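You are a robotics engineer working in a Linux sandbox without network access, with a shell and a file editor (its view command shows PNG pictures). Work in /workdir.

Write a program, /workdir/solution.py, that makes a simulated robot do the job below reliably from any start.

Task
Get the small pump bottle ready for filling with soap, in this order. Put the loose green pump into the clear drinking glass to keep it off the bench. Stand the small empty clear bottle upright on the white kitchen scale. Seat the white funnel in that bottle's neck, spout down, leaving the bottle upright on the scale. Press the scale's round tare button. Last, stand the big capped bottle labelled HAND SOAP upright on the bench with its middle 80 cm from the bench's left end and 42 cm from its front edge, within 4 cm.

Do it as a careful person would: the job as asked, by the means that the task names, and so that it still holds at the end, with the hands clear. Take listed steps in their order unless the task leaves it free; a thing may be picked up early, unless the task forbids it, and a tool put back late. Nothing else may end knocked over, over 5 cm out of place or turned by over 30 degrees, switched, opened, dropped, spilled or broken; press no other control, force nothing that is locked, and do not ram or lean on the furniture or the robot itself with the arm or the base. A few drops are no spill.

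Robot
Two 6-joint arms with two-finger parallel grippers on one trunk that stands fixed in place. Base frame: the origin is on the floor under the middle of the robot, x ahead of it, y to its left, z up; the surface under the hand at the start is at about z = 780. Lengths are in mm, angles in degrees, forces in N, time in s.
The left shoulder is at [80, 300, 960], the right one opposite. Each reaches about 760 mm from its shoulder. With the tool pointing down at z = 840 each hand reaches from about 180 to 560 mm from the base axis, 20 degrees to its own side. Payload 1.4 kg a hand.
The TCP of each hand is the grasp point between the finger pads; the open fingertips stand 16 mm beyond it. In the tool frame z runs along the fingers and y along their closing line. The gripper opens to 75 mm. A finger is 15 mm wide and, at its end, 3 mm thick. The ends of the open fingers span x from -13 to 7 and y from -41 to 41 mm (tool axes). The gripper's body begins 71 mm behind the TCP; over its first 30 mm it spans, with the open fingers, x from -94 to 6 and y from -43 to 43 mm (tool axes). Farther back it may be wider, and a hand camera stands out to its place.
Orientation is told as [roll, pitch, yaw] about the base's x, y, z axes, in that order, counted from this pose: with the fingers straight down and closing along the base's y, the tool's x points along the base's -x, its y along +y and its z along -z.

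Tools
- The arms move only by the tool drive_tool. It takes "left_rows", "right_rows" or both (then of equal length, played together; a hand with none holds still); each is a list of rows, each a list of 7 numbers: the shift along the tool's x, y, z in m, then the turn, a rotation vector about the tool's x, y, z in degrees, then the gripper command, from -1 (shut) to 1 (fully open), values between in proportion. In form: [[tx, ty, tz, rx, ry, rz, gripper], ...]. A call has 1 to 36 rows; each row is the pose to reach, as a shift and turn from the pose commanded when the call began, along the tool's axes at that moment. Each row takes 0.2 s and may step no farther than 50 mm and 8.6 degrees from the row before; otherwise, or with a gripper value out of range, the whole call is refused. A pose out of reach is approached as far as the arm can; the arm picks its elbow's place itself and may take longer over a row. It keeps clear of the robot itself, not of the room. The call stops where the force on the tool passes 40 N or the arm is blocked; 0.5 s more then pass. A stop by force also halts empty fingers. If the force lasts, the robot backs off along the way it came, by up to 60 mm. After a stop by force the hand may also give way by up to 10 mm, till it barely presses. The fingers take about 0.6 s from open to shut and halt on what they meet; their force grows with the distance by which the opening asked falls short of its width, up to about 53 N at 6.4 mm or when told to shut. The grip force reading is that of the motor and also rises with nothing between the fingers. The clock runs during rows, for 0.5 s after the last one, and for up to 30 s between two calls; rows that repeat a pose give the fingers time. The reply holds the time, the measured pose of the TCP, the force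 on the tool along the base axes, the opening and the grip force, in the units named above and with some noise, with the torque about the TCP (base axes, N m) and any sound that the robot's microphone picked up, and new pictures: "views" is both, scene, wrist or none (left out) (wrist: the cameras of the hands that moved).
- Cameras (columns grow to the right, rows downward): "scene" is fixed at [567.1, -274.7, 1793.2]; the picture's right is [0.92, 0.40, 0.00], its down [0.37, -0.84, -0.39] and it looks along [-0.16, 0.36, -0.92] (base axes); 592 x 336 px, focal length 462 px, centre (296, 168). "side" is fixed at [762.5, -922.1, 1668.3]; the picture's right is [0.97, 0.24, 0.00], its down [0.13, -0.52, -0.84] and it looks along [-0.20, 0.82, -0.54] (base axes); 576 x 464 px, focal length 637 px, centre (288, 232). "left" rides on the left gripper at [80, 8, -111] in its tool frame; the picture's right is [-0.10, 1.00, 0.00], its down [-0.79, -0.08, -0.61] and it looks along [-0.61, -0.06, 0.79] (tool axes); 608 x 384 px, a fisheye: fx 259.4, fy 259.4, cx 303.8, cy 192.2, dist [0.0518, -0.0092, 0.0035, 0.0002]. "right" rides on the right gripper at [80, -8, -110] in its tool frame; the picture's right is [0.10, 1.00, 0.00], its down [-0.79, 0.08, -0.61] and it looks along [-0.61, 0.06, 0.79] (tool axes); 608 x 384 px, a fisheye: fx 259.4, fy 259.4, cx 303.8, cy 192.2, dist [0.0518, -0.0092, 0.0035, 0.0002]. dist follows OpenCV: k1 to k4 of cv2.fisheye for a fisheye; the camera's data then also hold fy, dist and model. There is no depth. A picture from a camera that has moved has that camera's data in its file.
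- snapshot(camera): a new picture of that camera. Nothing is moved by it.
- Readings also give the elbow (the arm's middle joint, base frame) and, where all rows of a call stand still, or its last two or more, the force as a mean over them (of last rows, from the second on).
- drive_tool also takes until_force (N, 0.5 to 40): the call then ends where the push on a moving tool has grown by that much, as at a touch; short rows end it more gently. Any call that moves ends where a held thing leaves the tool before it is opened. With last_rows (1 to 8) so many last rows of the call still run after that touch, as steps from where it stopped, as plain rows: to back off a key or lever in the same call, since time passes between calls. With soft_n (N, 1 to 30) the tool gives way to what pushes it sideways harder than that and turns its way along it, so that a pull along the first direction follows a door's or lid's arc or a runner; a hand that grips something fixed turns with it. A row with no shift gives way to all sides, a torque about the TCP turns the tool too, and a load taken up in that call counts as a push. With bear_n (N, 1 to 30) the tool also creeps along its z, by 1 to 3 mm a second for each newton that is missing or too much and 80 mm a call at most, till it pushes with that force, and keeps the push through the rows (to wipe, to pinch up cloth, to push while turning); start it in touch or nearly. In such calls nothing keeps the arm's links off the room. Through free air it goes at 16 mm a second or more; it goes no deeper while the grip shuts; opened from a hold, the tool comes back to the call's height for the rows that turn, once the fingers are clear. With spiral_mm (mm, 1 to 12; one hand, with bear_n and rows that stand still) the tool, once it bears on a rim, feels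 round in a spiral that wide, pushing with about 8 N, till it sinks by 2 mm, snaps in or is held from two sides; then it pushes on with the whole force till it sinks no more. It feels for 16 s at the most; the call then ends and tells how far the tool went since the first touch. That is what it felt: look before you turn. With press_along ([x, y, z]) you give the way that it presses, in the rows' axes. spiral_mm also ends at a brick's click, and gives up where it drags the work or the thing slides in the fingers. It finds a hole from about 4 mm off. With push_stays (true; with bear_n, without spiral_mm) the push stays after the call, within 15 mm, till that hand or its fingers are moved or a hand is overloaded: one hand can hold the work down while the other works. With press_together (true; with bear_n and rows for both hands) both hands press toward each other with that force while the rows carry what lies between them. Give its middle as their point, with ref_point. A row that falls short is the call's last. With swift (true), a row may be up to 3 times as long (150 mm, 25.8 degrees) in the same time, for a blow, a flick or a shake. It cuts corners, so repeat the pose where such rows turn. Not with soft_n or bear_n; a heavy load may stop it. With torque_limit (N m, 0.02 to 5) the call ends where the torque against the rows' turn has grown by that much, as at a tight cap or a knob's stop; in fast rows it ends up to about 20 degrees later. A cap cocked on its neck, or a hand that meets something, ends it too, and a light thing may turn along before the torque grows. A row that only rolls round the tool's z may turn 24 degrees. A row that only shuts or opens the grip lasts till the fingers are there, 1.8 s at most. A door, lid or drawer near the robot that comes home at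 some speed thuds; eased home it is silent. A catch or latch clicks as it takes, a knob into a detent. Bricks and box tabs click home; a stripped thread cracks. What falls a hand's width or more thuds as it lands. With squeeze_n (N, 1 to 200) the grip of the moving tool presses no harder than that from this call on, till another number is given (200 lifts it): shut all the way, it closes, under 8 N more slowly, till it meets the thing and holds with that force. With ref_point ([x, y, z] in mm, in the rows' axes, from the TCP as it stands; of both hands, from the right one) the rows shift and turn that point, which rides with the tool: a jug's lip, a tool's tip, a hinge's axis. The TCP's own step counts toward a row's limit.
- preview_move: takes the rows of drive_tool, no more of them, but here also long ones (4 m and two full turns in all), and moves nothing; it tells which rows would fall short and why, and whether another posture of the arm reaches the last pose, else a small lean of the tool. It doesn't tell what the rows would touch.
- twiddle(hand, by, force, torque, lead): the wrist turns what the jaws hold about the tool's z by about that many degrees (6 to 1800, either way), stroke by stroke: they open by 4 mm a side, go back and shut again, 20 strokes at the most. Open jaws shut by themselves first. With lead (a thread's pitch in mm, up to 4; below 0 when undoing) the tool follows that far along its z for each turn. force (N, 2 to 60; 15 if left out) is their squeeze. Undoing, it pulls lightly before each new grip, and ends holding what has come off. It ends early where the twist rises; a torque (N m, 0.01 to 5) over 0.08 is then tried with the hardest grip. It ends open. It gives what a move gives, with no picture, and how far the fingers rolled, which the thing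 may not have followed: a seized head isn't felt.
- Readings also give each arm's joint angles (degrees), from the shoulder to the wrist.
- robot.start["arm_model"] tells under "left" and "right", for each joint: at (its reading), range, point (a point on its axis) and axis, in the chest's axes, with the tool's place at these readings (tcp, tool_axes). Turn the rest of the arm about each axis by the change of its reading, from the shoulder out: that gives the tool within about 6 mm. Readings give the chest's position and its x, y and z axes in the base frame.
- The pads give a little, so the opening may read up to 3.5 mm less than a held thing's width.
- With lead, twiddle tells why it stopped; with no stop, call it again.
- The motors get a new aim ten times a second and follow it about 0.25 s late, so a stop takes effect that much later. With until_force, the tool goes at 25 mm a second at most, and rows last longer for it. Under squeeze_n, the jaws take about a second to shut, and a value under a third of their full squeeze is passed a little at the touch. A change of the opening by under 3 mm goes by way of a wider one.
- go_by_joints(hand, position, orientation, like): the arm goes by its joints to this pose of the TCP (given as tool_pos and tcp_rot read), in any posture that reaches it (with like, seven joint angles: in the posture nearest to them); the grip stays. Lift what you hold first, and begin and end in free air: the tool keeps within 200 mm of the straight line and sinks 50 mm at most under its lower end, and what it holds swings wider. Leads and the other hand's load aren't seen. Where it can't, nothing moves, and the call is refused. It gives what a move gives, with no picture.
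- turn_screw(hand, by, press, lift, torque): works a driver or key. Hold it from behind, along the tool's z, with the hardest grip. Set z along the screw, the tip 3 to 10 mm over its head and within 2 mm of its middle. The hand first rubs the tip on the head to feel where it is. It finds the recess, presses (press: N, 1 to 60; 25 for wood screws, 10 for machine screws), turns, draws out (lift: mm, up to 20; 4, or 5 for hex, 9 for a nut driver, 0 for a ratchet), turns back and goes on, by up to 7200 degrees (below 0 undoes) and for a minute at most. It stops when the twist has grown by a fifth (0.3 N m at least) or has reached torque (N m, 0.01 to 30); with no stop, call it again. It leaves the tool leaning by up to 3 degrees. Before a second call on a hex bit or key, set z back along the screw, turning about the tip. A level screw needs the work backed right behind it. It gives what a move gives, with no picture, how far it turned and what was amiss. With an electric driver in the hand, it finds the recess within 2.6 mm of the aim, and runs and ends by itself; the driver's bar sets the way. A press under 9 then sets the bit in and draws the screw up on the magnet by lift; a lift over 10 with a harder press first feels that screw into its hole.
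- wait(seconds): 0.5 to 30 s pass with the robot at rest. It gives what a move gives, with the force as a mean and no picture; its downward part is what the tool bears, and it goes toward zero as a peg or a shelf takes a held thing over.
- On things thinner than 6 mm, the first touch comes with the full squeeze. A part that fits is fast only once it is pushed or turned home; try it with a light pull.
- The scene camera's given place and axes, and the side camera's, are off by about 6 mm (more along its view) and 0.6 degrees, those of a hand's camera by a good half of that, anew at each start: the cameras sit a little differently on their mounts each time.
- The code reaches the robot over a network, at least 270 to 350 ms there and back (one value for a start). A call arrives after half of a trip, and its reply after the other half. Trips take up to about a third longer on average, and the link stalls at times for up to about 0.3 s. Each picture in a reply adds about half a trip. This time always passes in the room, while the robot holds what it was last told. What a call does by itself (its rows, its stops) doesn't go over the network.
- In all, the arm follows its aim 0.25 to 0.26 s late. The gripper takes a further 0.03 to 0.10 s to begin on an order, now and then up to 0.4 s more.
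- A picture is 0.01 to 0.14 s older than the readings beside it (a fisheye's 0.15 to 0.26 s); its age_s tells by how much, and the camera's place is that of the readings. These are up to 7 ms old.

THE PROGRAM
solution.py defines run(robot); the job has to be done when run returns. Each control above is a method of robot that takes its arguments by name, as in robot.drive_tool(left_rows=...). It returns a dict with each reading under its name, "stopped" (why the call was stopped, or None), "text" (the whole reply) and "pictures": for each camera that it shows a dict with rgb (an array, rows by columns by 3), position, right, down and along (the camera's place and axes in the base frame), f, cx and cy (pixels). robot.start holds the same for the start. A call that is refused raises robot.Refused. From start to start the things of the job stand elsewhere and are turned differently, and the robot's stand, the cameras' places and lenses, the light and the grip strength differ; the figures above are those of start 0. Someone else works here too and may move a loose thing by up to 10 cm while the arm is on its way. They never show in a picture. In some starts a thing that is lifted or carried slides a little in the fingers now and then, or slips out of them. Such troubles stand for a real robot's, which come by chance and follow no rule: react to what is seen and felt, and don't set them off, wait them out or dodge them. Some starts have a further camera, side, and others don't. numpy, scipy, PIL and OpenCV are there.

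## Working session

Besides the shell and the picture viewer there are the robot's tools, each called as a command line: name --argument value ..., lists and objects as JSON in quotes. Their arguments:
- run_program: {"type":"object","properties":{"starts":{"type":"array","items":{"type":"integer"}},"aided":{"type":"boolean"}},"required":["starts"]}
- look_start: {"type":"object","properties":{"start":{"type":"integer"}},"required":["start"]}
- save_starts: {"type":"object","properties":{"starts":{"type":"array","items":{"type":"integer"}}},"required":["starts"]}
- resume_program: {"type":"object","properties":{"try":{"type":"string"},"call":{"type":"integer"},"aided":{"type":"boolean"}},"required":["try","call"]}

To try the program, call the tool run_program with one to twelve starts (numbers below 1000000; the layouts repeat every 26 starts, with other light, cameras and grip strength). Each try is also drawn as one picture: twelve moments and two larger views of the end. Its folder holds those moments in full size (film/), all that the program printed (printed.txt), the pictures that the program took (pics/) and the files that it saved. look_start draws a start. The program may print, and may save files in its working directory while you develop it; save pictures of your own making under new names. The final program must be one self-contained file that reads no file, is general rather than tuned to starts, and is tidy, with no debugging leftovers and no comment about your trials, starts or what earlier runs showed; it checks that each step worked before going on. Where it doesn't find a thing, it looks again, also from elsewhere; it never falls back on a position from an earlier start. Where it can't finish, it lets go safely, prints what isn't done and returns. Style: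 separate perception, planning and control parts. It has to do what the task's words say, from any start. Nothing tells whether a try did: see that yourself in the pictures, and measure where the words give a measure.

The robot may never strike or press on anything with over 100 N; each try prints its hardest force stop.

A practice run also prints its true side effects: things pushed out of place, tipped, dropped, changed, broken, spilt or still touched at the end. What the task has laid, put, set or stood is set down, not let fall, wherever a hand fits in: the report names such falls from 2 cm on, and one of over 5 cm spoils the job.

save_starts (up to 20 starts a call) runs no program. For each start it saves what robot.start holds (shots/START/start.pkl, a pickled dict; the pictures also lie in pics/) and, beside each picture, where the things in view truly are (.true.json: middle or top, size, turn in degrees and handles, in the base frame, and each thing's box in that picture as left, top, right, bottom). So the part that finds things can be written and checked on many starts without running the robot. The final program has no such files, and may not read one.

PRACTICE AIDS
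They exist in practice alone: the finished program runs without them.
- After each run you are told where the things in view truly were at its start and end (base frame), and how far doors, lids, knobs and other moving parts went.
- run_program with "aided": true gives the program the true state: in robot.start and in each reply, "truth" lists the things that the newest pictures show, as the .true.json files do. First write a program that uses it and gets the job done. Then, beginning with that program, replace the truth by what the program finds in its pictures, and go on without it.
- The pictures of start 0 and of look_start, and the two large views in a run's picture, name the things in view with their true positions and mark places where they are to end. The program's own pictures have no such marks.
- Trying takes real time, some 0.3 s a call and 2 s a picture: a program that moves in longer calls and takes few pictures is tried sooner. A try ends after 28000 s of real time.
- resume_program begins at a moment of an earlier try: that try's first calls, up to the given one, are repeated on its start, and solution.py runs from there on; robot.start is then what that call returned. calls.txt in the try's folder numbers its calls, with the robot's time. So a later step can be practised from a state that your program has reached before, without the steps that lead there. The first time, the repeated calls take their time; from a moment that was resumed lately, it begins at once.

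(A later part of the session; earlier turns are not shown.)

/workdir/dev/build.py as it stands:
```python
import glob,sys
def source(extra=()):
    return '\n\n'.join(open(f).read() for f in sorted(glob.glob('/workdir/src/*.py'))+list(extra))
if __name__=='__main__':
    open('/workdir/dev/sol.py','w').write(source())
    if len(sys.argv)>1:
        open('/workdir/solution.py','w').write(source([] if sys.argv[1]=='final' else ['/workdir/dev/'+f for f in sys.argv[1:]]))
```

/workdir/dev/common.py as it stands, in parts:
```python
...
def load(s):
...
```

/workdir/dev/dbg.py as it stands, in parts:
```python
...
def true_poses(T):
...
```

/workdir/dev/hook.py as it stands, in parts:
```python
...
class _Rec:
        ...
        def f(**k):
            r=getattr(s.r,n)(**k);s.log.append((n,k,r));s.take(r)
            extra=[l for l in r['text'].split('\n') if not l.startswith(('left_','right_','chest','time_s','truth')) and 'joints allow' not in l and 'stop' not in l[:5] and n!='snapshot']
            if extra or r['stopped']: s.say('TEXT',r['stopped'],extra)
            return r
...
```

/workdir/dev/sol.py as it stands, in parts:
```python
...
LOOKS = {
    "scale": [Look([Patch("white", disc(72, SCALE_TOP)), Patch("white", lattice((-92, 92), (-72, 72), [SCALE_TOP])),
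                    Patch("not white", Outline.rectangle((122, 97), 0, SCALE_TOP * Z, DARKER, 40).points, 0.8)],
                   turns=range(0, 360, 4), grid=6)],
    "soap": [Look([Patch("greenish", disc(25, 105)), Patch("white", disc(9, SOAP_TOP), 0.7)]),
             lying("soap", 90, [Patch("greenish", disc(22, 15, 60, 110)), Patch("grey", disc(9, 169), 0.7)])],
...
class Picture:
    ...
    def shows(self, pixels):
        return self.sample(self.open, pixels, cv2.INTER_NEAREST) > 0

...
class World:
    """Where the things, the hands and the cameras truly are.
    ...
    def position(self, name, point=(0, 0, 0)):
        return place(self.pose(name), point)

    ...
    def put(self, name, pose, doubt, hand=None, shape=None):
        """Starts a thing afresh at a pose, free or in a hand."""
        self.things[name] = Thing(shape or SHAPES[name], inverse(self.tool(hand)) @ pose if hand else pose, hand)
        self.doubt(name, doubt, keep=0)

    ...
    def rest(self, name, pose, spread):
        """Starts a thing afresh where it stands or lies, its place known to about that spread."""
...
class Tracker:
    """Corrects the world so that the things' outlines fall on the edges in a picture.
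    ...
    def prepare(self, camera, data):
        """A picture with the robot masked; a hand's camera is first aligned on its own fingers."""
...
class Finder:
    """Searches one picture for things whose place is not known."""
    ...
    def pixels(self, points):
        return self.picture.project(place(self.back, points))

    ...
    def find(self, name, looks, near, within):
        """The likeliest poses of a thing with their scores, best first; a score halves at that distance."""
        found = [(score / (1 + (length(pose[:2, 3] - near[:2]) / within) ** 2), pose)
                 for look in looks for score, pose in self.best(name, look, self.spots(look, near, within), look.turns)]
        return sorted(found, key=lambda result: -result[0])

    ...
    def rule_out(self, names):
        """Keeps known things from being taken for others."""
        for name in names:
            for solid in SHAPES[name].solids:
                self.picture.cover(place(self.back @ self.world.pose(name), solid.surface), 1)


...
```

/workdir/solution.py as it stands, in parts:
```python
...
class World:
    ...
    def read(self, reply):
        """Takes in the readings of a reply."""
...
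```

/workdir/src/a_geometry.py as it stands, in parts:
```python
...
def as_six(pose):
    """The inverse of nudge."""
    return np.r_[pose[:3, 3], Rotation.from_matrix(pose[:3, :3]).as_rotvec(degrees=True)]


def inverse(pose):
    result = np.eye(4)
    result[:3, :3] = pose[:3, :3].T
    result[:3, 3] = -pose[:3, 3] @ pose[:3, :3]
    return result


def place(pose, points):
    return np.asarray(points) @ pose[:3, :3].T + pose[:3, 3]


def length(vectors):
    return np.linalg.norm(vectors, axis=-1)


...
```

```bash
cd /workdir; cat src/h_job.py; cat dev/hook.py
```

```text
# ======================================================================================
# The job
# ======================================================================================


class Scout:
    """Takes pictures, from wherever it needs to, and keeps the world up to date with them."""

    SURE, LOST = 0.58, 0.28

    def __init__(self, robot, world, planner, pilot):
        self.robot, self.world, self.planner, self.pilot = robot, world, planner, pilot
        self.tracker = Tracker(world)
        self.fixed_cameras = [camera for camera in ("scene", "side") if camera in robot.start["pictures"]]
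        self.overview, self.usual_support, self.lost = None, {}, {}

    def picture(self, camera):
        return self.tracker.prepare(camera, self.robot.snapshot(camera=camera)["pictures"][camera])

    def view(self, point, distance, swing=0.0, hands=HANDS):
        """A picture of a point from a hand's camera, or None if no hand can get one."""
        plan = self.planner.view(point, distance, swing, hands)
        if plan:
            self.pilot.go(plan.hand, plan.tool)
        return plan and self.picture(plan.hand)

    @staticmethod
    def convincing(name):
        """The support in a hand's picture from which a thing counts as found."""
        return 0.42 if name == "bottle" else 0.52

    # ---- the first look round

    def survey(self):
        """Finds the bench and the things, and learns how the arms and cameras truly stand."""
        world = self.world
        for hand in HANDS:
            self.tracker.prepare(hand, self.robot.start["pictures"][hand])
        for hand in HANDS:
            path = self.planner.line(hand, raised(world.tool(hand), 150))
            self.pilot.drive(hand, path + list(spaced(path[-1], self.planner.parked(hand), 4)), 40)
        self.overview = self.picture("scene")
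        self.find_front()
        finder, ahead = Finder(world, self.overview), world.position("front", 280 * X)
        for name, looks in LOOKS.items():
            for _, pose in finder.find(name, looks[:1], ahead, 600)[:1]:
                world.rest(name, pose, 30)
                finder.rule_out([name])
        self.take_overview()
        supports = [self.align(hand) for hand in HANDS[::-1]]
        self.find_end()
        for name in LOOKS:
            if max(support.get(name, 0) for support in supports) < self.convincing(name):
                self.locate(name, world.pose(name) if name in world.things else shift(ahead), 600)
        self.review()

    def find_front(self):
        """Finds the bench's front edge."""
        ahead = np.array([300.0, 0.0, BENCH_HEIGHT])
        pictures = itertools.chain([self.overview], map(self.picture, self.fixed_cameras[1:]),
                                   (self.view(ahead, 400, 0, [hand]) for hand in HANDS))
        for picture in filter(None, pictures):
            for score, pose in Finder(self.world, picture).find_front()[:1]:
                if score > 0.3:
                    self.world.rest("front", pose, 30)
                    self.tracker.observe(picture, ["front"], near=True)
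                    return
        raise Trouble("the bench's front edge was not found")

    def find_end(self):
        """Finds the bench's left end by looking along its front edge."""
        world = self.world
        abreast = place(inverse(world.pose("front")), world.chains["left"].base)[1]
        pictures = (self.view(world.position("front", (100, abreast + further, 0)), 450, 0, ["left"])
                    for further in (350, 550, 150, 750))
        for picture in filter(None, itertools.chain(pictures, [self.overview])):
            self.tracker.observe(picture)
            for score, pose in Finder(world, picture).find_end()[:1]:
                if score > 0.5:
                    world.rest("end", pose, 30)
                    self.tracker.observe(picture, ["end"], near=True)
                    return
        raise Trouble("the bench's left end was not found")

    def align(self, hand):
        """Learns how an arm truly stands from what its camera sees of the known things."""
        world = self.world
        middle = np.mean([world.position(name) for name in ("scale", "scale", "pump", "front") if name in world.things], axis=0)
        for distance, swing in ((400, 0), (450, 30), (350, -30), (500, 0)):
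            if picture := self.view(middle, distance, swing, [hand]):
                before = copy.deepcopy(world.belief)
                support = self.tracker.observe(picture)
                if sum(value for value in support.values() if value > 0.5) > 1.8:
                    return support
                world.belief = before
        raise Trouble(f"the {hand} hand's camera does not show the things")

    # ---- keeping track

    def lose(self, name):
        """Notes that a thing is no longer where it was known to be."""
        if name in self.world.things:
            self.lost[name] = self.world.pose(name)
            del self.world.things[name]

    def take_overview(self):
        """Notes how well each thing shows in the overview, and what else stands on the bench."""
        self.usual_support = self.tracker.observe(self.overview, near=True)
        finder = Finder(self.world, self.overview)
        finder.rule_out(self.world.things)
        finder.map_clutter()

    def review(self):
        """Looks over the bench with the arms out of the way, and finds again what has moved."""
        self.pilot.park(*HANDS)
        earlier, self.overview = self.overview, self.picture("scene")
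        support = self.tracker.observe(self.overview)
        for name in LOOKS:
            if support.get(name, 1) < 0.7 * self.usual_support.get(name, 0.6):
                self.lose(name)
        self.take_overview()
        for name in LOOKS:
            if name in self.lost:
                self.locate(name, self.lost[name], 300, earlier)
                del self.lost[name]
                self.take_overview()

    def sources(self, near):
        """Pictures to seek a thing in, each taken only once the earlier ones have not helped."""
        yield self.overview
        for camera in self.fixed_cameras[1:]:
            self.pilot.park(*HANDS)
            yield self.picture(camera)
        for offset, swing in ((0 * X, 0), (130 * Y, 40), (-130 * Y, -40), (130 * X, 0), (-130 * X, 0)):
            if picture := self.view(near + offset, 350, swing):
                self.tracker.observe(picture)
                yield picture

    def guesses(self, name, finder, looks, near, within):
        """The poses, with their scores, that a picture suggests for a thing; a lying one also end for end."""
        finder.rule_out(set(self.world.things) - {"scale", name})
        found = finder.find(name, looks, near, within)[:5]
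        for score, pose in found[:3]:
            if lean(pose) > 20:
                middle = place(pose, SHAPES[name].middle())
                found.append((0.9 * score, shift(middle) @ turn(180 * Z) @ shift(-middle) @ pose))
        return found

    def locate(self, name, last, within, earlier=None):
        """Finds a thing afresh: each guess from one picture is checked in another, from close by."""
        world, middle = self.world, SHAPES[name].middle()
        near, viewed = world.grounded(place(last, middle)), []
        world.things.pop(name, None)
        for source in self.sources(near):
            finder = Finder(world, source, earlier if source is self.overview else None)
            guesses = self.guesses(name, finder, LOOKS[name], near, within)
            guesses.insert(1, (0.1, last))
            for _, pose in guesses[:4]:
                point = place(pose, middle)
                repeats = sum(length(point - other) < 40 for other in viewed)
                viewed.append(point)
                picture = repeats < 3 and self.view(point, 280, (0, 45, -45)[repeats])
                if picture and self.choose(name, picture, guesses + [(0.1, seat) for seat in self.planner.seats(name)], point):
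                    return
        raise Trouble(f"the {name} was not found")

    def choose(self, name, picture, guesses, point):
        """Takes the guess around a point that a hand's picture bears out best, if that is convincing."""
        self.tracker.observe(picture)
        trials = [(*self.tracker.try_out(picture, name, pose, 6), score) for score, pose in guesses
                  if length(place(pose, SHAPES[name].middle()) - point) < 120]
        support, pose, _ = max(trials, key=lambda trial: trial[0] + 0.3 * trial[2])
        if support > self.convincing(name):
            self.world.rest(name, pose, 6)
            self.tracker.observe(picture, [name], near=True)
        return name in self.world.things

    def expect(self, hand, *names):
        """Takes in a hand's picture, in which these things should be where they are thought to be."""
        if held := self.world.held(hand):
            self.world.doubt(held, [2.5, 0.3, 2.5, 0.7, 2.5, 0.7])
        picture = self.picture(hand)
        support = self.tracker.observe(picture)
        for name in names:
            if support.get(name, 1) < self.SURE and self.tracker.shown[name] > 0.3:
                seek = self.seek_in_hand if name == held else self.seek_nearby
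                if seek(name, picture, support[name]) < self.LOST and name != held:
                    self.lose(name)
                    raise Trouble(f"the {name} is not where it was")

    def seek_in_hand(self, name, picture, support):
        """Follows a held thing if it has clearly slid in the fingers; tells how well it is seen."""
        world = self.world
        for slide, swing in ((6, 6), (10, 14)):
            before = copy.deepcopy(world.belief)
            world.doubt(name, [slide, 0.5, slide, swing / 3, swing, swing / 3])
            better = self.tracker.observe(picture, [name]).get(name, 0)
            if better > support + 0.1:
                support = better
            else:
                world.belief = before
        return support

    def seek_nearby(self, name, picture, support):
        """Follows a resting thing if it clearly shows somewhere close by; tells how well it is seen."""
        world, pose = self.world, self.world.pose(name)
        looks = [look for look in LOOKS[name] if abs(lean(look.rest) - lean(pose)) < 15]
        with world.trial():
            del world.things[name]
            guesses = self.guesses(name, Finder(world, picture), looks, place(pose, SHAPES[name].middle()), 100)
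        for _, guess in guesses[:3]:
            better, pose = self.tracker.try_out(picture, name, guess, 6)
            if better > max(support + 0.2, self.SURE):
                world.rest(name, pose, 10)
                support = self.tracker.observe(picture, [name], near=True).get(name, 0)
        return support


class Handler:
    """Picks things up, sets them down and presses the button, checking each by sight and by feel."""

    SQUEEZE = {"pump": 30, "bottle": 15, "funnel": 12, "soap": 200}
    WIDTHS = {"pump": (22, 33), "bottle": (32, 53), "funnel": (56, 68), "soap": (26, 70)}
    WEIGHTS = {"soap": 4.5}
    AIM = {"pump": 8, "bottle": 8, "funnel": 1.5, "soap": 12}

    def __init__(self, world, planner, pilot, scout):
        self.world, self.planner, self.pilot, self.scout = world, planner, pilot, scout

    def bring(self, name):
        """Takes a thing to where it belongs or, if it lies awkwardly, to a better place to take it from."""
        grasp, aside = self.planner.grasp(name), None
        if not grasp:
            grasp, aside = self.planner.relay(name) or (None, None)
        if not grasp:
            raise Trouble(f"no hand can take the {name} where it is")
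        self.pick(name, grasp)
        self.put_down(name, grasp.hand, aside)

    def pick(self, name, grasp):
        world, hand, arm = self.world, grasp.hand, self.pilot.arms[grasp.hand]
        arm.opening = OPENINGS[name]
        distances = [120, HOVER, 35, 0]
        if self.planner.strain(hand, [backed(grasp.tool, distances[0])], arm.opening, name) > 4:
            del distances[0]
        self.pilot.go(hand, backed(grasp.tool, distances[0]))
        for distance in distances[1:] + [0]:
            world.doubt(name, [1, 1, 0, 0, 0, 1])
            self.scout.expect(hand, name)
            tool = backed(self.planner.adjusted(name, grasp), distance)
            if length(place(tool, distance * Z) - grasp.tool[:3, 3]) > 20:
                raise Trouble(f"the {name} has moved")
            if length((tool - world.tool(hand))[:3, 3] * (1, 1, 0.5)) > 2:
                self.pilot.move(hand, tool, within=np.inf if distance > 50 else 2.5 if distance else 1.5)
        arm.grip(0, self.SQUEEZE[name])
        tool = world.tool(hand)
        off_centre = place(inverse(tool), self.planner.adjusted(name, grasp)[:3, 3])[1]
        world.put(name, shift(-off_centre * tool[:3, 1]) @ world.pose(name), [1, 1, 1, 1.5, 1, 1.5], hand)
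        self.scout.usual_support.pop(name, None)
        self.check_hold(hand)
        self.pilot.move(hand, raised(tool, 22), load=self.WEIGHTS.get(name, 0))
        self.check_hold(hand)

    def has_slipped(self, hand):
        low, high = self.WIDTHS[self.world.held(hand)]
        return not low < self.world.opening[hand] < high or "left the tool" in self.pilot.arms[hand].reply["text"]

    def check_hold(self, hand, *others):
        name = self.world.held(hand)
        if self.has_slipped(hand):
            raise Trouble(f"the {name} is not in the fingers")
        self.scout.expect(hand, name, *others)

    def put_down(self, name, hand, aside=None):
        """Lowers the held thing in stages to where it belongs, or to a rest aside, and lets it go there."""
        world, planner = self.world, self.planner
        heights = planner.descent(None if aside else name)
        bases = [BASES[name]] if name in BASES and not aside else []
        aim, foot = 12 if aside else self.AIM[name], PUMP_TIP * Z * (name == "pump")
        plan, goal, stage, repeats = None, None, 0, 0
        for _ in range(20):
            drift = planner.goal(name) - goal if plan and not aside else 0 * Z
            if not plan or length(drift) > 20:
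                plan = aside or planner.release(name, hand, world.grip(name))
                if not plan:
                    raise Trouble(f"the {name} cannot be set down as it is held")
                goal, stage = None if aside else planner.goal(name), 0
                self.pilot.go(hand, raised(holding(plan.thing, world.grip(name)), heights[0]))
            else:
                tool = shift(drift) @ holding(plan.thing, world.grip(name))
                miss = world.position(name, foot) - place(tool @ world.grip(name), foot)
                if stage == len(heights) - 1 and miss[2] < 7 and length(miss[:2]) < aim + 6:
                    self.let_go(hand)
                    return
                if length(miss[:2]) > aim + 5 or stage == len(heights) - 1 and repeats > 1:
                    stage, repeats = 0, 0
                    if miss[2] < heights[0] - 8:
                        self.pilot.move(hand, raised(world.tool(hand), heights[0] - miss[2]), 6, load=self.WEIGHTS.get(name))
                elif stage < len(heights) - 1 and length(miss[:2]) < aim + 0.5 * repeats + 2 * (stage != 1):
                    stage, repeats = stage + 1, 0
                else:
                    repeats += 1
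                if stage == len(heights) - 1:
                    self.pilot.move(hand, raised(tool, heights[stage]), 4, load=0)
                else:
                    self.pilot.move(hand, raised(tool, heights[stage]), 6, within=aim)
            self.check_hold(hand, *bases)
        raise Trouble(f"the {name} could not be brought to its place")

    def let_go(self, hand):
        """Opens the fingers and draws them back."""
        world, name = self.world, self.world.held(hand)
        pose = world.pose(name)
        self.pilot.arms[hand].grip(OPENINGS[name])
        if lean(pose) < 20 and pose[2, 3] < BENCH_HEIGHT + 50:
            pose[:3, 3] = world.grounded(pose[:3, 3])
        world.rest(name, pose, 4)
        self.scout.expect(hand)
        self.pilot.move(hand, backed(world.tool(hand), HOVER))
        world.doubt(name, [2, 2, 0, 0, 0, 2])
        self.scout.expect(hand)

    def tare(self):
        """Presses the tare button, a little further at a time, till it clicks."""
        plan = self.planner.press()
        if not plan:
            raise Trouble("no hand can get at the tare button")
        world, hand, arm = self.world, plan.hand, self.pilot.arms[plan.hand]
        button = world.position("scale", BUTTON)
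        arm.opening = 0
        self.pilot.go(hand, raised(plan.tool, 50))
        for height in (20, 7):
            self.scout.expect(hand, "scale")
            drift = world.position("scale", BUTTON) - button
            if length(drift) > 20:
                raise Trouble("the scale has moved")
            tool = shift(drift) @ plan.tool
            self.pilot.move(hand, raised(tool, height), within=1.5)
        clicked = False
        for depth in range(2, 27, 4):
            self.pilot.move(hand, raised(tool, -depth), 3)
            if clicked:
                break
            clicked = "click" in arm.reply["text"]
        clicked = clicked or "click" in arm.reply["text"]
        self.pilot.move(hand, raised(tool, 50))
        if not clicked:
            raise Trouble("the tare button did not click")

    def recover(self, hand):
        """Frees a hand after trouble: what it still holds is set down, and it rises clear."""
        world, arm = self.world, self.pilot.arms[hand]
        if (name := world.held(hand)) and not self.has_slipped(hand):
            with contextlib.suppress(Trouble):
                if aside := self.planner.aside(name, hand, world.grip(name)):
                    self.put_down(name, hand, aside)
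        if name := world.held(hand):
            points = place(world.pose(name), SHAPES[name].surface())
            self.scout.lose(name)
            if world.opening[hand] > 3 and "left the tool" not in arm.reply["text"]:
                with contextlib.suppress(Trouble):
                    height = (points - world.grounded(points))[:, 2].min()
                    self.pilot.move(hand, raised(world.tool(hand), -max(0, height)), 5, load=0)
                arm.grip(OPENINGS[name])
            arm.grip(float(np.clip(world.opening[hand], 0, FULL_OPENING)))
        if not self.pilot.is_parked(hand):
            arm.load = 0.0
            self.pilot.rise(hand)


class Job:
    """Takes the steps in their order, each till it is seen to hold."""

    STEPS = {"pump": "put the pump into the glass", "bottle": "stand the clear bottle on the scale",
             "funnel": "seat the funnel in the bottle", "tare": "press the tare button",
             "soap": "stand the soap bottle at its place"}
    ATTEMPTS = 6

    def __init__(self, robot):
        self.world = World(robot.start)
        self.planner = Planner(self.world)
        self.pilot = Pilot(robot, self.world, self.planner)
        self.scout = Scout(robot, self.world, self.planner, self.pilot)
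        self.handler = Handler(self.world, self.planner, self.pilot, self.scout)
        self.taken = set()

    def holds(self, step):
        """Whether a step was taken and its result is still there."""
        if step not in self.taken or step == "tare":
            return step in self.taken
        if not {step, BASES.get(step, step)} <= set(self.world.things):
            return False
        pose = self.world.pose(step)
        off = place(pose, -60 * Z * (step == "pump")) - self.planner.goal(step)
        sideways, (low, high), slant = {"pump": (30, (25, 75), 60), "bottle": (45, (-6, 6), 10),
                                        "funnel": (12, (-12, 12), 22), "soap": (26, (-6, 6), 10)}[step]
        return length(off[:2]) < sideways and low < off[2] < high and lean(pose) < slant

    def undone(self):
        return [step for step in self.STEPS if not self.holds(step)]

    def attempt(self, step):
        self.taken -= {"tare", "soap"} if step != "soap" else {"soap"}
        if step == "tare":
            self.handler.tare()
        else:
            self.handler.bring(step)
        self.taken.add(step)

    def guarded(self, action, *arguments):
        """Does something; after trouble it frees the hands. Tells whether all went well."""
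        try:
            action(*arguments)
        except Trouble as trouble:
            print("Trouble:", trouble)
            for hand in HANDS:
                with contextlib.suppress(Trouble):
                    self.handler.recover(hand)
            return False
        return True

    def run(self):
        attempts = dict.fromkeys(self.STEPS, 0)
        informed = self.guarded(self.scout.survey)
        while informed and (steps := self.undone()) and attempts[steps[0]] < self.ATTEMPTS:
            attempts[steps[0]] += 1
            self.guarded(self.attempt, steps[0])
            informed = self.guarded(self.scout.review) or self.guarded(self.scout.review)
        self.guarded(self.pilot.park, *HANDS)
        for step in self.undone():
            print("Not done:", self.STEPS[step])


def run(robot):
    Job(robot).run()
# ---- dev hook
import pickle as _pk, traceback as _tb, time as _time, zlib as _z
class _Rec:
    def __init__(s,robot):
        s.r=robot;s.Refused=robot.Refused;s.start=robot.start;s.log=[('start',{},robot.start)];s.out=[];s.truth={};s.looks=[];s.moves=[];s.take(robot.start)
    def take(s,r):
        for t in r.get('truth') or []:
            o=s.truth.get(t['name']);s.truth[t['name']]=t
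            if o and t['name'] in ('kitchen scale','tumbler','clear bottle','small funnel','soap refill bottle','green pump') and length(np.subtract(t['centre'],o['centre']))>2.5: s.say('      true',t['name'],o['centre'],'->',t['centre'])
    def say(s,*a): s.out.append('%3d '%(len(s.log)-1)+' '.join(str(x) for x in a))
    def __getattr__(s,n):
        def f(**k):
            r=getattr(s.r,n)(**k);s.log.append((n,k,r));s.take(r)
            extra=[l for l in r['text'].split('\n') if not l.startswith(('left_','right_','chest','time_s','truth')) and 'joints allow' not in l and 'stop' not in l[:5] and n!='snapshot']
            if extra or r['stopped']: s.say('TEXT',r['stopped'],extra)
            return r
        return f
def _trace(rec):
    np.set_printoptions(suppress=True,precision=1,linewidth=220)
    def wrap(cls,name,before=None,after=None):
        if not hasattr(cls,name): return
        old=getattr(cls,name);old=getattr(old,'old',old)
        def new(self,*a,**k):
            b=before(self,*a,**k) if before else None
            r=old(self,*a,**k)
            if after: after(self,b,r,*a,**k)
            return r
        new.old=old;setattr(cls,name,new)
    rec.depth=0
    def tb(self,*a): rec.depth+=1
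    def ta(self,b,r,pic,name,*a):
        rec.depth-=1
        if r[0]>.25: rec.say('    try',name,'%.2f'%r[0],place(r[1],SHAPES[name].middle()).round(),round(lean(r[1])),round(bearing(r[1][:3,2])))
    wrap(Tracker,'try_out',tb,ta)
    def ob(self,pic,*a,**k): return self.world.tool(pic.camera)[:3,3] if pic.camera in HANDS else 0
    def oa(self,b,r,pic,*a,**k):
        if rec.depth: return
        w=self.world;h=w.held(pic.camera) if pic.camera in HANDS else None
        rec.say('  look',pic.camera,ob(self,pic)-b,' '.join(f'{n[:3]}{v:.2f}' for n,v in r.items()),*(('grip',as_six(w.grip(h))) if h else ()))
        rec.looks.append((len(rec.log)-1,pic.camera,w.camera(pic),{n:w.pose(n) for n in w.things},r,np.packbits(pic.open),{h:w.tool(h) for h in HANDS}))
    wrap(Tracker,'observe',ob,oa)
    def fa(self,b,r,path,*a,**k):
        w=self.world;h=self.hand;t=w.tool(h)
        rec.say('  move',h,'t',self.reply['time_s'],t[:3,3],'err',t[:3,3]-w.tool(h,path[-1])[:3,3],'F',w.force[h],'w',w.opening[h])
        rec.moves.append((h,b,path[-1],self.chain.solve(self.commanded),w.angles[h],self.load,w.held(h)))
    wrap(Arm,'follow',lambda self,*a,**k:self.world.angles[self.hand],fa)
    wrap(Arm,'grip',None,lambda self,b,r,*a,**k:rec.say('  grip',a,'w',self.world.opening[self.hand],self.reply[self.hand+'_grasp_force']))
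    wrap(Finder,'best',None,lambda self,b,r,name,*a:rec.say('  find',name,self.picture.camera,*[f'{s:.2f}{p[:2,3].round()}' for s,p in r[:4]]))
    for n in ('grasp','press'): wrap(Planner,n,None,lambda self,b,r,*a,n=n,**k:rec.say('plan',n,*a[:1],r and (r.hand,float(round(r.cost,1)),'tilt',round(180-lean(r.tool)))))
    for C in (Scout,Handler):
      for n,f in list(vars(C).items()):
        if callable(f) and n not in('picture','expect','__init__','convincing','has_slipped','check_hold','guesses','take_overview','sources'):
            wrap(C,n,lambda self,*a,n=n,**k:rec.say(n.upper(),*[x for x in a if isinstance(x,str)]))
    wrap(Trouble,'__init__',lambda self,*a:rec.say('TROUBLE',*a))
_run=run
def run(robot):
    rec=_Rec(robot);_trace(rec);t=_time.process_time()
    try: _run(rec)
    except Exception: rec.say(_tb.format_exc());print(_tb.format_exc()[-400:])
    finally:
        open('trace.txt','w').write('\n'.join(rec.out)+'\n')
        open('log.pkl','wb').write(_pk.dumps((rec.log,rec.looks,rec.moves)))
        print(len(rec.log),'calls; cpu %.0f;'%(_time.process_time()-t),[l.split()[0] for l in rec.out if 'TROUBLE' in l][:9])
```

```bash
cd /workdir/dev; cat t16.py; echo ------; cat t19.py; echo ------; cat dbg.py; echo -----; cat common.py; echo ----; cat show.py; cat ed.py; cat tr
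```

```text
from dbg import *
import sys
from multiprocessing import Pool
S=sorted(int(d) for d in os.listdir('/workdir/shots'));cam=sys.argv[1];names=sys.argv[2:] or list(LOOKS)
def one(s):
    cv2.setNumThreads(1)
    st,T=load(s);P=true_poses(T);w=World(st);tr=Tracker(w);out=[]
    pic=tr.prepare(cam,st['pictures'][cam]);f=Finder(w,pic)
    for n in names:
        if n not in P: continue
        vis=pic.shows(f.pixels(place(P[n],np.vstack([p for _,p in LOOKS[n].patches])))).mean()
        t=time.time();R=f.find_front() if n=='front' else f.find_end() if n=='end' else f.find(n,LOOKS[n]);t=time.time()-t
        ok=[length(p[:2,3]-P[n][:2,3])<(35 if cam=='scene' else 50) and (n not in('scale','pump') or length(as_six(inverse(p)@P[n])[3:])<25) for _,p in R]
        good=max([r[0] for r,o in zip(R,ok) if o],default=0);bad=[(round(r[0],2),place(inverse(P['scale']),r[1][:3,3])[:2]+[480,280]) for r,o in zip(R,ok) if not o]
        if good: w.put(n,R[ok.index(True)][1],[1]*6);f.rule_out(n)
        elif n=='front': w.put(n,P[n],[1]*6)
        out.append((n,s,vis,good,bad[0] if bad else (0,0),t))
    return out
with Pool(2) as p: O=sum(p.map(one,S),[])
np.set_printoptions(precision=2)
for n in names:
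    A=[o for o in O if o[0]==n];V=[o for o in A if o[2]>.9]
    print(n,len(V),'good',np.percentile([o[3] for o in V],[0,10,50]),'bad',np.percentile([o[4][0] for o in A],[50,90,100]),'t',np.mean([o[5] for o in A]).round(2))
    for o in V:
        if o[3]<o[4][0]*1.25: print('   ',o[1],round(o[3],2),o[4][0],np.round(o[4][1]))
------
from dbg import *
from multiprocessing import Pool
def d(w,o):
    if not o: return '   NONE   '
    t=o.tool;h=bearing(t[:3,1])-90;tilt=np.degrees(np.arctan2(-t[2,0],-t[2,2]))
    return '%s%4.0f/%3.0f %4.1f'%(o.hand[0],wrapped(h-bearing(t[:3,3]-w.chains[o.hand].base)),tilt,o.cost)
def one(s):
    st,T=load(s);P=true_poses(T);w=World(st);pl=Planner(w);t=time.time();out='%2d '%s
    for n,p in P.items(): w.put(n,p,[1]*6)
    for n in ('pump','bottle','funnel','tare','soap'):
        if n=='tare': out+=' | '+d(w,pl.press());continue
        if n not in P: out+=' | ?';continue
        g=pl.grasp(n);r=g and pl.release(n,g.hand,inverse(g.tool)@g.thing);out+=' | '+d(w,g)+' >'+d(w,r)[1:]
        w.put(n,r.thing if r else pl.goal_frame(n),[1]*6)
    return out+' %.1fs'%(time.time()-t)
with Pool(2) as p: print('\n'.join(p.map(one,range(26))))
------
import sol
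from sol import *
from common import *
import time
np.set_printoptions(suppress=True,precision=1,linewidth=220)
NAMES={'scale':'kitchen scale','glass':'tumbler','bottle':'clear bottle','funnel':'small funnel','soap':'soap refill bottle','pump':'green pump'}
def true_poses(T):
    P={}
    for n,k in NAMES.items():
        if k not in T: continue
        t=T[k];c=np.array([*t['centre'][:2],780.])
        if n=='scale':
            P[n]=shift(c)@turn((t['yaw']+90)*Z);P['end']=P[n]@shift((-260,520,0));P['front']=P['end']@shift(-Y*P['end'][1,3]/P['end'][1,1])
        elif n=='pump':
            P[n]=shift(t['centre'])@turn(t['yaw']*Z)@shift(-54*Y)@turn(90*X)@turn(200*Z)
        else: P[n]=shift(c)@turn(t['yaw']*Z)
    return P
def overlay(world,pic,k=2,names=None):
    im=cv2.resize(pic.rgb.astype(np.uint8),None,fx=k,fy=k,interpolation=cv2.INTER_CUBIC)
    m=cv2.resize(pic.open,None,fx=k,fy=k,interpolation=cv2.INTER_NEAREST)
    im[(m==0)&(cv2.dilate(m,np.ones((3,3)))>0)]=(60,60,255)
    n=len(world.belief.mean);z=np.zeros(n)
    for name,s in Tracker(world).sightings(pic,names or list(world.things),np.zeros((n,n)),z).items():
        for p,a in zip(s.pixels,s.agreement(z)):
            u=((p+.5)*k-.5).round().astype(int);im[u[1]:u[1]+1+(k>2),u[0]:u[0]+1+(k>2)]=(0,255,255) if a>.4 else (255,0,0)
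    return im[::-1,::-1].copy() if pic.camera in HANDS else im
def crop(pic,cam,pose,shape,size=400,pad=1.25):
    rel=inverse(cam)@pose;eye=inverse(rel)[:3,3];ol=shape.outline(eye);ol=ol.only(~shape.hides(ol.points,eye));px,_=pic.trace(ol,rel)
    c=(px.max(0)+px.min(0))/2;k=size/(np.ptp(px,axis=0).max()*pad+6)*(-1 if pic.camera in HANDS else 1)
    M=np.array([[k,0,size/2-k*c[0]],[0,k,size/2-k*c[1]]]);im=cv2.warpAffine(pic.rgb.astype(np.uint8),M,(size,size),flags=cv2.INTER_CUBIC)
    for p in px*k+M[:,2]:
        u=p.round().astype(int)
        if 0<=u.min() and u.max()<size: im[u[1]:u[1]+2,u[0]:u[0]+2]=(255,0,255)
    return im
-----
import pickle, json, glob, os, numpy as np, cv2
def load(s):
    st=pickle.load(open(f'/workdir/shots/{s}/start.pkl','rb'))
    tr={}
    for f in sorted(glob.glob(f'/workdir/shots/{s}/pics/*.true.json')):
        for t in json.load(open(f))['things']:
            key=t['name']
            if key in tr and tr[key].get('centre')!=t.get('centre'): key+='2'
            tr[key]=t
    return st,tr
def save(name,rgb,k=1):
    if k!=1: rgb=cv2.resize(rgb,None,fx=k,fy=k,interpolation=cv2.INTER_CUBIC)
    cv2.imwrite('/workdir/view/'+name,rgb[...,::-1])
def mosaic(ims,cols):
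    h=max(i.shape[0] for i in ims); w=max(i.shape[1] for i in ims)
    rows=(len(ims)+cols-1)//cols
    out=np.zeros((rows*h,cols*w,3),np.uint8)
    for n,i in enumerate(ims):
        r,c=divmod(n,cols); out[r*h:r*h+i.shape[0],c*w:c*w+i.shape[1]]=i
    return out
----
from dbg import *
import sys
def loadrun(run): return pickle.load(open(glob.glob(f'/workdir/runs/*{run}')[0]+'/log.pkl','rb'))
def draw(log,look,name=None,size=360):
    i,c,cam,P,sup,op,tools=look;pic=Picture(c,next(l[2]['pictures'][c] for l in log[i::-1] if c in l[2]['pictures']))
    if name: im=crop(pic,cam,P[name],SHAPES[name],size,1.5)
    else:
        im=pic.rgb.astype(np.uint8);pic.open=np.unpackbits(op)[:pic.open.size].reshape(pic.open.shape)
        for n,p in P.items():
            if n not in SHAPES: continue
            rel=inverse(cam)@p;px,_=pic.trace(SHAPES[n].outline(inverse(rel)[:3,3]),rel);px=px[pic.shows(px)];px=px[np.unique(px//5,axis=0,return_index=True)[1]].round().astype(int);im[px[:,1],px[:,0]]=(255,0,255)
        if c in HANDS: im=im[::-1,::-1].copy()
    cv2.putText(im,str(i),(4,16),0,.55,(255,255,0),1);return im
if __name__=='__main__':
    ims=[];name=None
    for a in sys.argv[1:]:
        if '_' in a: log,looks,_=loadrun(a)
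        elif a.isdigit(): ims.append(draw(log,min(looks[::-1],key=lambda l:abs(l[0]-int(a))),name))
        else: name=None if a=='all' else a
    save('a.png',mosaic(ims,min(len(ims),5 if max(i.shape[1] for i in ims)<400 else 3)))
def sub(f,*pairs):
    f='/workdir/src/'+f if not f.startswith('/') else f
    s=open(f).read()
    for a,b in zip(pairs[::2],pairs[1::2]):
        assert s.count(a)==1,(s.count(a),a)
        s=s.replace(a,b)
    open(f,'w').write(s)
def between(f,a,b,new):
    f='/workdir/src/'+f if not f.startswith('/') else f
    s=open(f).read();assert s.count(a)==1,(s.count(a),a);i=s.index(a);j=s.index(b,i+1) if b else len(s)
    open(f,'w').write(s[:i]+new+s[j:])
#!/bin/bash
# tr run first last
awk -v a=$2 -v b=$3 '$1>=a && $1<=b' /workdir/runs/*$1/trace.txt | sed -e 's/  */ /g' -e 's/\.0\([],]\)/\1/g' -e 's/np.float64//' | cut -c1-${4:-170}
```

```bash
cd /workdir/dev; export OMP_NUM_THREADS=1; python build.py; cat > t16.py <<'E'
from dbg import *
import sys
from multiprocessing import Pool
S=sorted(int(d) for d in os.listdir('/workdir/shots'));cam=sys.argv[1];names=sys.argv[2:] or list(LOOKS)
def one(s):
    cv2.setNumThreads(1)
    st,T=load(s);P=true_poses(T);w=World(st);tr=Tracker(w);out=[]
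    if cam not in st['pictures']: return []
    pic=tr.prepare(cam,st['pictures'][cam]);f=Finder(w,pic)
    w.rest('front',P['front'],1);ahead=w.position('front',280*X)
    for n in names:
        if n not in P: continue
        vis=pic.shows(f.pixels(place(P[n],np.vstack([p.points for p in LOOKS[n][0].patches])))).mean()
        t=time.time();R=f.find(n,LOOKS[n][:1],ahead,600);t=time.time()-t
        ok=[length(p[:2,3]-P[n][:2,3])<(35 if cam=='scene' else 50) and (n not in('scale','pump') or length(as_six(inverse(p)@P[n])[3:])<25) for _,p in R]
        good=max([r[0] for r,o in zip(R,ok) if o],default=0);bad=[(round(r[0],2),place(inverse(P['scale']),r[1][:3,3])[:2]+[480,280]) for r,o in zip(R,ok) if not o]
        if good: w.put(n,R[ok.index(True)][1],[1]*6);f.rule_out([n])
        out.append((n,s,vis,good,bad[0] if bad else (0,0),t))
    return out
with Pool(2) as p: O=sum(p.map(one,S),[])
np.set_printoptions(precision=2)
for n in names:
    A=[o for o in O if o[0]==n];V=[o for o in A if o[2]>.9]
    print(n,len(V),'good',np.percentile([o[3] for o in V],[0,10,50]),'bad',np.percentile([o[4][0] for o in A],[50,90,100]),'t',np.mean([o[5] for o in A]).round(2))
    for o in V:
        if o[3]<o[4][0]*1.25: print('   ',o[1],round(o[3],2),o[4][0],np.round(o[4][1]))
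E
sed -i 's/pl.goal_frame(n)/shift(pl.goal(n))/; s/w.put(n,r.thing if r/w.put(n,r.tool@inverse(g.tool)@g.thing if r/' t19.py; time python t16.py scene; time python t19.py
```

```text
scale 41 good [0.25 0.44 0.66] bad [0.25 0.3  0.61] t 2.22
    24 0.25 0.61 [484. 286.]
soap 60 good [0.35 0.42 0.54] bad [0.11 0.15 0.23] t 0.09
pump 46 good [0.47 0.57 0.74] bad [0.52 0.6  0.65] t 0.29
    11 0.73 0.6 [418. -60.]
    21 0.63 0.51 [405. -60.]
    23 0.74 0.61 [405. -79.]
    49 0.78 0.65 [412. -64.]
    73 0.79 0.64 [413. -81.]
    125 0.68 0.55 [433. -84.]
funnel 54 good [0.52 0.67 0.73] bad [0.4  0.5  0.57] t 0.15
    114 0.53 0.5 [239. 140.]
glass 53 good [0.4  0.6  0.71] bad [0.33 0.45 0.56] t 0.12
    125 0.6 0.56 [583.   8.]
bottle 59 good [0.27 0.33 0.45] bad [0.18 0.3  0.41] t 0.7
    21 0.41 0.34 [ 561. -295.]
    23 0.38 0.31 [ 588. -322.]
    25 0.34 0.3 [ 565. -335.]
    49 0.37 0.34 [ 587. -338.]
    51 0.3 0.27 [ 596. -319.]
    77 0.3 0.38 [ 574. -327.]
    99 0.33 0.32 [ 560. -309.]
    103 0.32 0.41 [ 583. -348.]
 0  | l -47/ 10  1.3 > -42/ 70  0.8 | l   0/ 35  0.0 >   0/ 35  0.0 | l   0/ 40  0.4 >   0/ 40  0.1 | l   0/ 35  0.2 | l   0/ 55  1.3 >  -0/ 55  0.0 1.1s
 1  | r -98/  0  0.9 >   0/ 60  0.8 | r   0/ 55  1.7 > -30/ 55  0.7 | r   0/ 70  2.3 > -30/ 70  0.5 | l -15/ 30  3.6 | r   0/ 95  3.2 >   0/ 95  0.0 1.8s
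 2  | l -47/ 10  1.5 > -42/ 70  0.9 | l   0/ 35  0.0 >   0/ 35  0.0 | l   0/ 60  1.3 >  -0/ 60  0.0 | l -30/ 30  0.8 | l   0/ 55  1.0 >   0/ 55  0.0 1.1s
 3  | r-112/-10  1.4 >   0/ 50  0.8 | l -15/ 35  0.2 >   0/ 35  0.0 | r   0/ 70  2.0 >  15/ 70  0.3 | l -46/ 50  5.6 | r   0/ 80  2.3 >   0/ 80  0.0 1.8s
 4  | r-100/  0  0.5 >   0/ 60  0.5 | l   0/ 40  0.3 >   0/ 40  0.0 | r   0/ 45  0.6 >   0/ 45  0.1 | l   0/ 30  0.0 | r   0/ 65  1.5 >   0/ 65  0.0 0.9s
 5  | r-110/-10  0.5 >   0/ 50  0.1 | l -15/ 35  0.2 >   0/ 35  0.0 | l   0/ 40  0.3 >   0/ 40  0.1 | l   0/ 30  0.0 | r   0/ 55  1.1 >   0/ 55  0.0 0.8s
 6  | r -99/  0  0.0 >   0/ 60  0.0 | l   0/ 45  0.6 >   0/ 45  0.0 | r   0/ 55  1.0 >  -0/ 55  0.0 | l   0/ 30  0.1 | r   0/ 70  1.8 >   0/ 70  0.0 0.8s
 7  | r-106/  0  0.0 >   0/ 60  0.0 | l   0/ 40  0.2 >   0/ 40  0.0 | r   0/ 60  1.3 >   0/ 60  0.0 | l   0/ 30  0.2 | r   0/ 90  3.0 >   0/ 90  0.0 0.8s
 8  | r-104/  0  0.1 >   0/ 60  0.0 | l   0/ 55  2.1 >   0/ 55  0.0 | r   0/ 70  2.0 > -15/ 70  0.3 | l   0/ 35  0.2 | r   0/ 95  5.0 >   0/ 95  0.0 1.4s
 9  | r-100/  0  0.4 >  14/ 60  0.4 | l   0/ 40  0.2 >  -0/ 40  0.0 | r   0/ 45  0.6 >   0/ 45  0.1 | l   0/ 30  0.0 | r   0/ 60  1.3 >   0/ 60  0.0 0.8s
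10  | r  83/ -0  2.2 >-127/-60  2.2 | r   0/ 35  0.0 >  -0/ 35  0.0 | r   0/ 30  0.3 >   0/ 30  0.1 | l   0/ 40  0.5 | r   0/ 35  0.0 >   0/ 35  0.0 1.2s
11  | r -99/  0  0.3 >   0/ 60  0.3 | l   0/ 50  0.9 >   0/ 50  0.0 | r   0/ 50  1.2 >   0/ 50  0.4 | l   0/ 30  0.1 | r   0/ 70  2.0 >  -0/ 70  0.0 1.0s
12  | r -97/-30  1.9 >   0/ 30  0.0 | r -15/ 50  1.0 >   0/ 50  0.0 | r  15/ 60  1.6 >   0/ 60  0.1 | r   0/ 30  0.0 | r   0/ 85  3.0 >  15/ 85  0.2 1.1s
13  | r-106/  0  0.0 >   0/ 60  0.0 | l   0/ 40  0.2 >   0/ 40  0.0 | r   0/ 60  1.3 >   0/ 60  0.0 | l   0/ 30  0.2 | r   0/ 75  2.0 >   0/ 75  0.0 0.8s
14  | l -47/ 10  1.4 > -42/ 70  0.8 | l   0/ 35  0.0 >   0/ 35  0.0 | l   0/ 65  1.5 >   0/ 65  0.0 | l -30/ 30  0.6 | l   0/ 60  1.4 >   0/ 60  0.0 1.1s
15  | l -47/ -3  2.2 >   0/ 57  0.0 | l   0/ 35  0.0 >   0/ 35  0.0 | l  15/ 55  1.4 >   0/ 55  0.0 | l   0/ 35  0.2 | l   0/ 60  1.4 >   0/ 60  0.0 1.0s
16  | r  83/ -0  2.8 >-110/-60  2.2 | r   0/ 50  0.8 >   0/ 50  0.0 | r   0/ 60  1.3 >   0/ 60  0.1 | l   0/ 30  0.1 | r   0/ 95  3.3 >   0/ 95  0.0 1.3s
17  | r-106/  0  0.6 >   0/ 60  0.6 | r  60/ 60 12.1 > -30/ 60  0.8 | r   0/ 60  1.3 >   0/ 60  0.0 | l   0/ 35  0.3 | r   0/ 85  2.7 >   0/ 85  0.0 2.0s
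18  | r-100/  0  0.5 >  14/ 60  0.5 | r  -0/ 35  0.0 >   0/ 35  0.0 | r   0/ 45  0.6 >   0/ 45  0.1 | l   0/ 30  0.0 | r   0/ 60  1.4 >   0/ 60  0.0 0.8s
19  | r-112/  1  3.9 >   0/ 61  0.8 | r  30/ 60  5.5 > -30/ 60  3.0 | l   0/ 70  1.8 >   0/ 70  0.0 | l   0/ 40  0.6 | r   0/ 85  2.5 >   0/ 85  0.0 2.7s
20  | r -98/ -9  0.7 >  -0/ 51  0.0 | r -30/ 50  1.3 >   0/ 50  0.0 | r  30/ 60  1.8 >   0/ 60  0.1 | r   0/ 30  0.0 | r   0/ 90  4.3 >   0/ 90  0.0 1.3s
21  | l -28/ 10  1.1 > -42/ 70  0.8 | l   0/ 35  0.0 >  -0/ 35  0.0 | l   0/ 35  0.1 >   0/ 35  0.1 | l   0/ 30  0.1 | l   0/ 40  0.2 >   0/ 40  0.0 0.8s
22  | r-114/-10  1.6 >   0/ 50  0.8 | r  45/ 55  3.8 > -30/ 55  1.3 | r   0/ 60  1.5 > -15/ 60  0.3 | l   0/ 40  0.5 | r   0/ 70  1.8 >   0/ 70  0.0 2.7s
23  | l -55/  9  1.5 > -42/ 69  0.8 | l   0/ 35  0.0 >   0/ 35  0.0 | l   0/ 55  1.0 >   0/ 55  0.0 | l   0/ 30  0.2 | l   0/ 70  1.8 >   0/ 70  0.0 1.0s
24  | r-106/  0  0.1 >   0/ 60  0.0 | l   0/ 45  0.6 >   0/ 45  0.0 | r   0/ 60  1.3 >   0/ 60  0.0 | l   0/ 30  0.2 | r   0/ 80  2.2 >   0/ 80  0.0 0.8s
25  | l -41/ -0  0.6 >  27/ 60  0.6 | l   0/ 35  0.0 >   0/ 35  0.0 | l   0/ 35  0.1 >   0/ 35  0.1 | l   0/ 30  0.3 | l   0/ 40  0.2 >   0/ 40  0.0 0.7s
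real	1m49.275s
user	3m27.222s
sys	0m6.033s

real	0m16.440s
user	0m31.366s
sys	0m0.096s
```

```bash
cd /workdir/dev; python build.py hook.py; python -c "import ast;ast.parse(open('/workdir/solution.py').read())"
```

```text
(no output)
```

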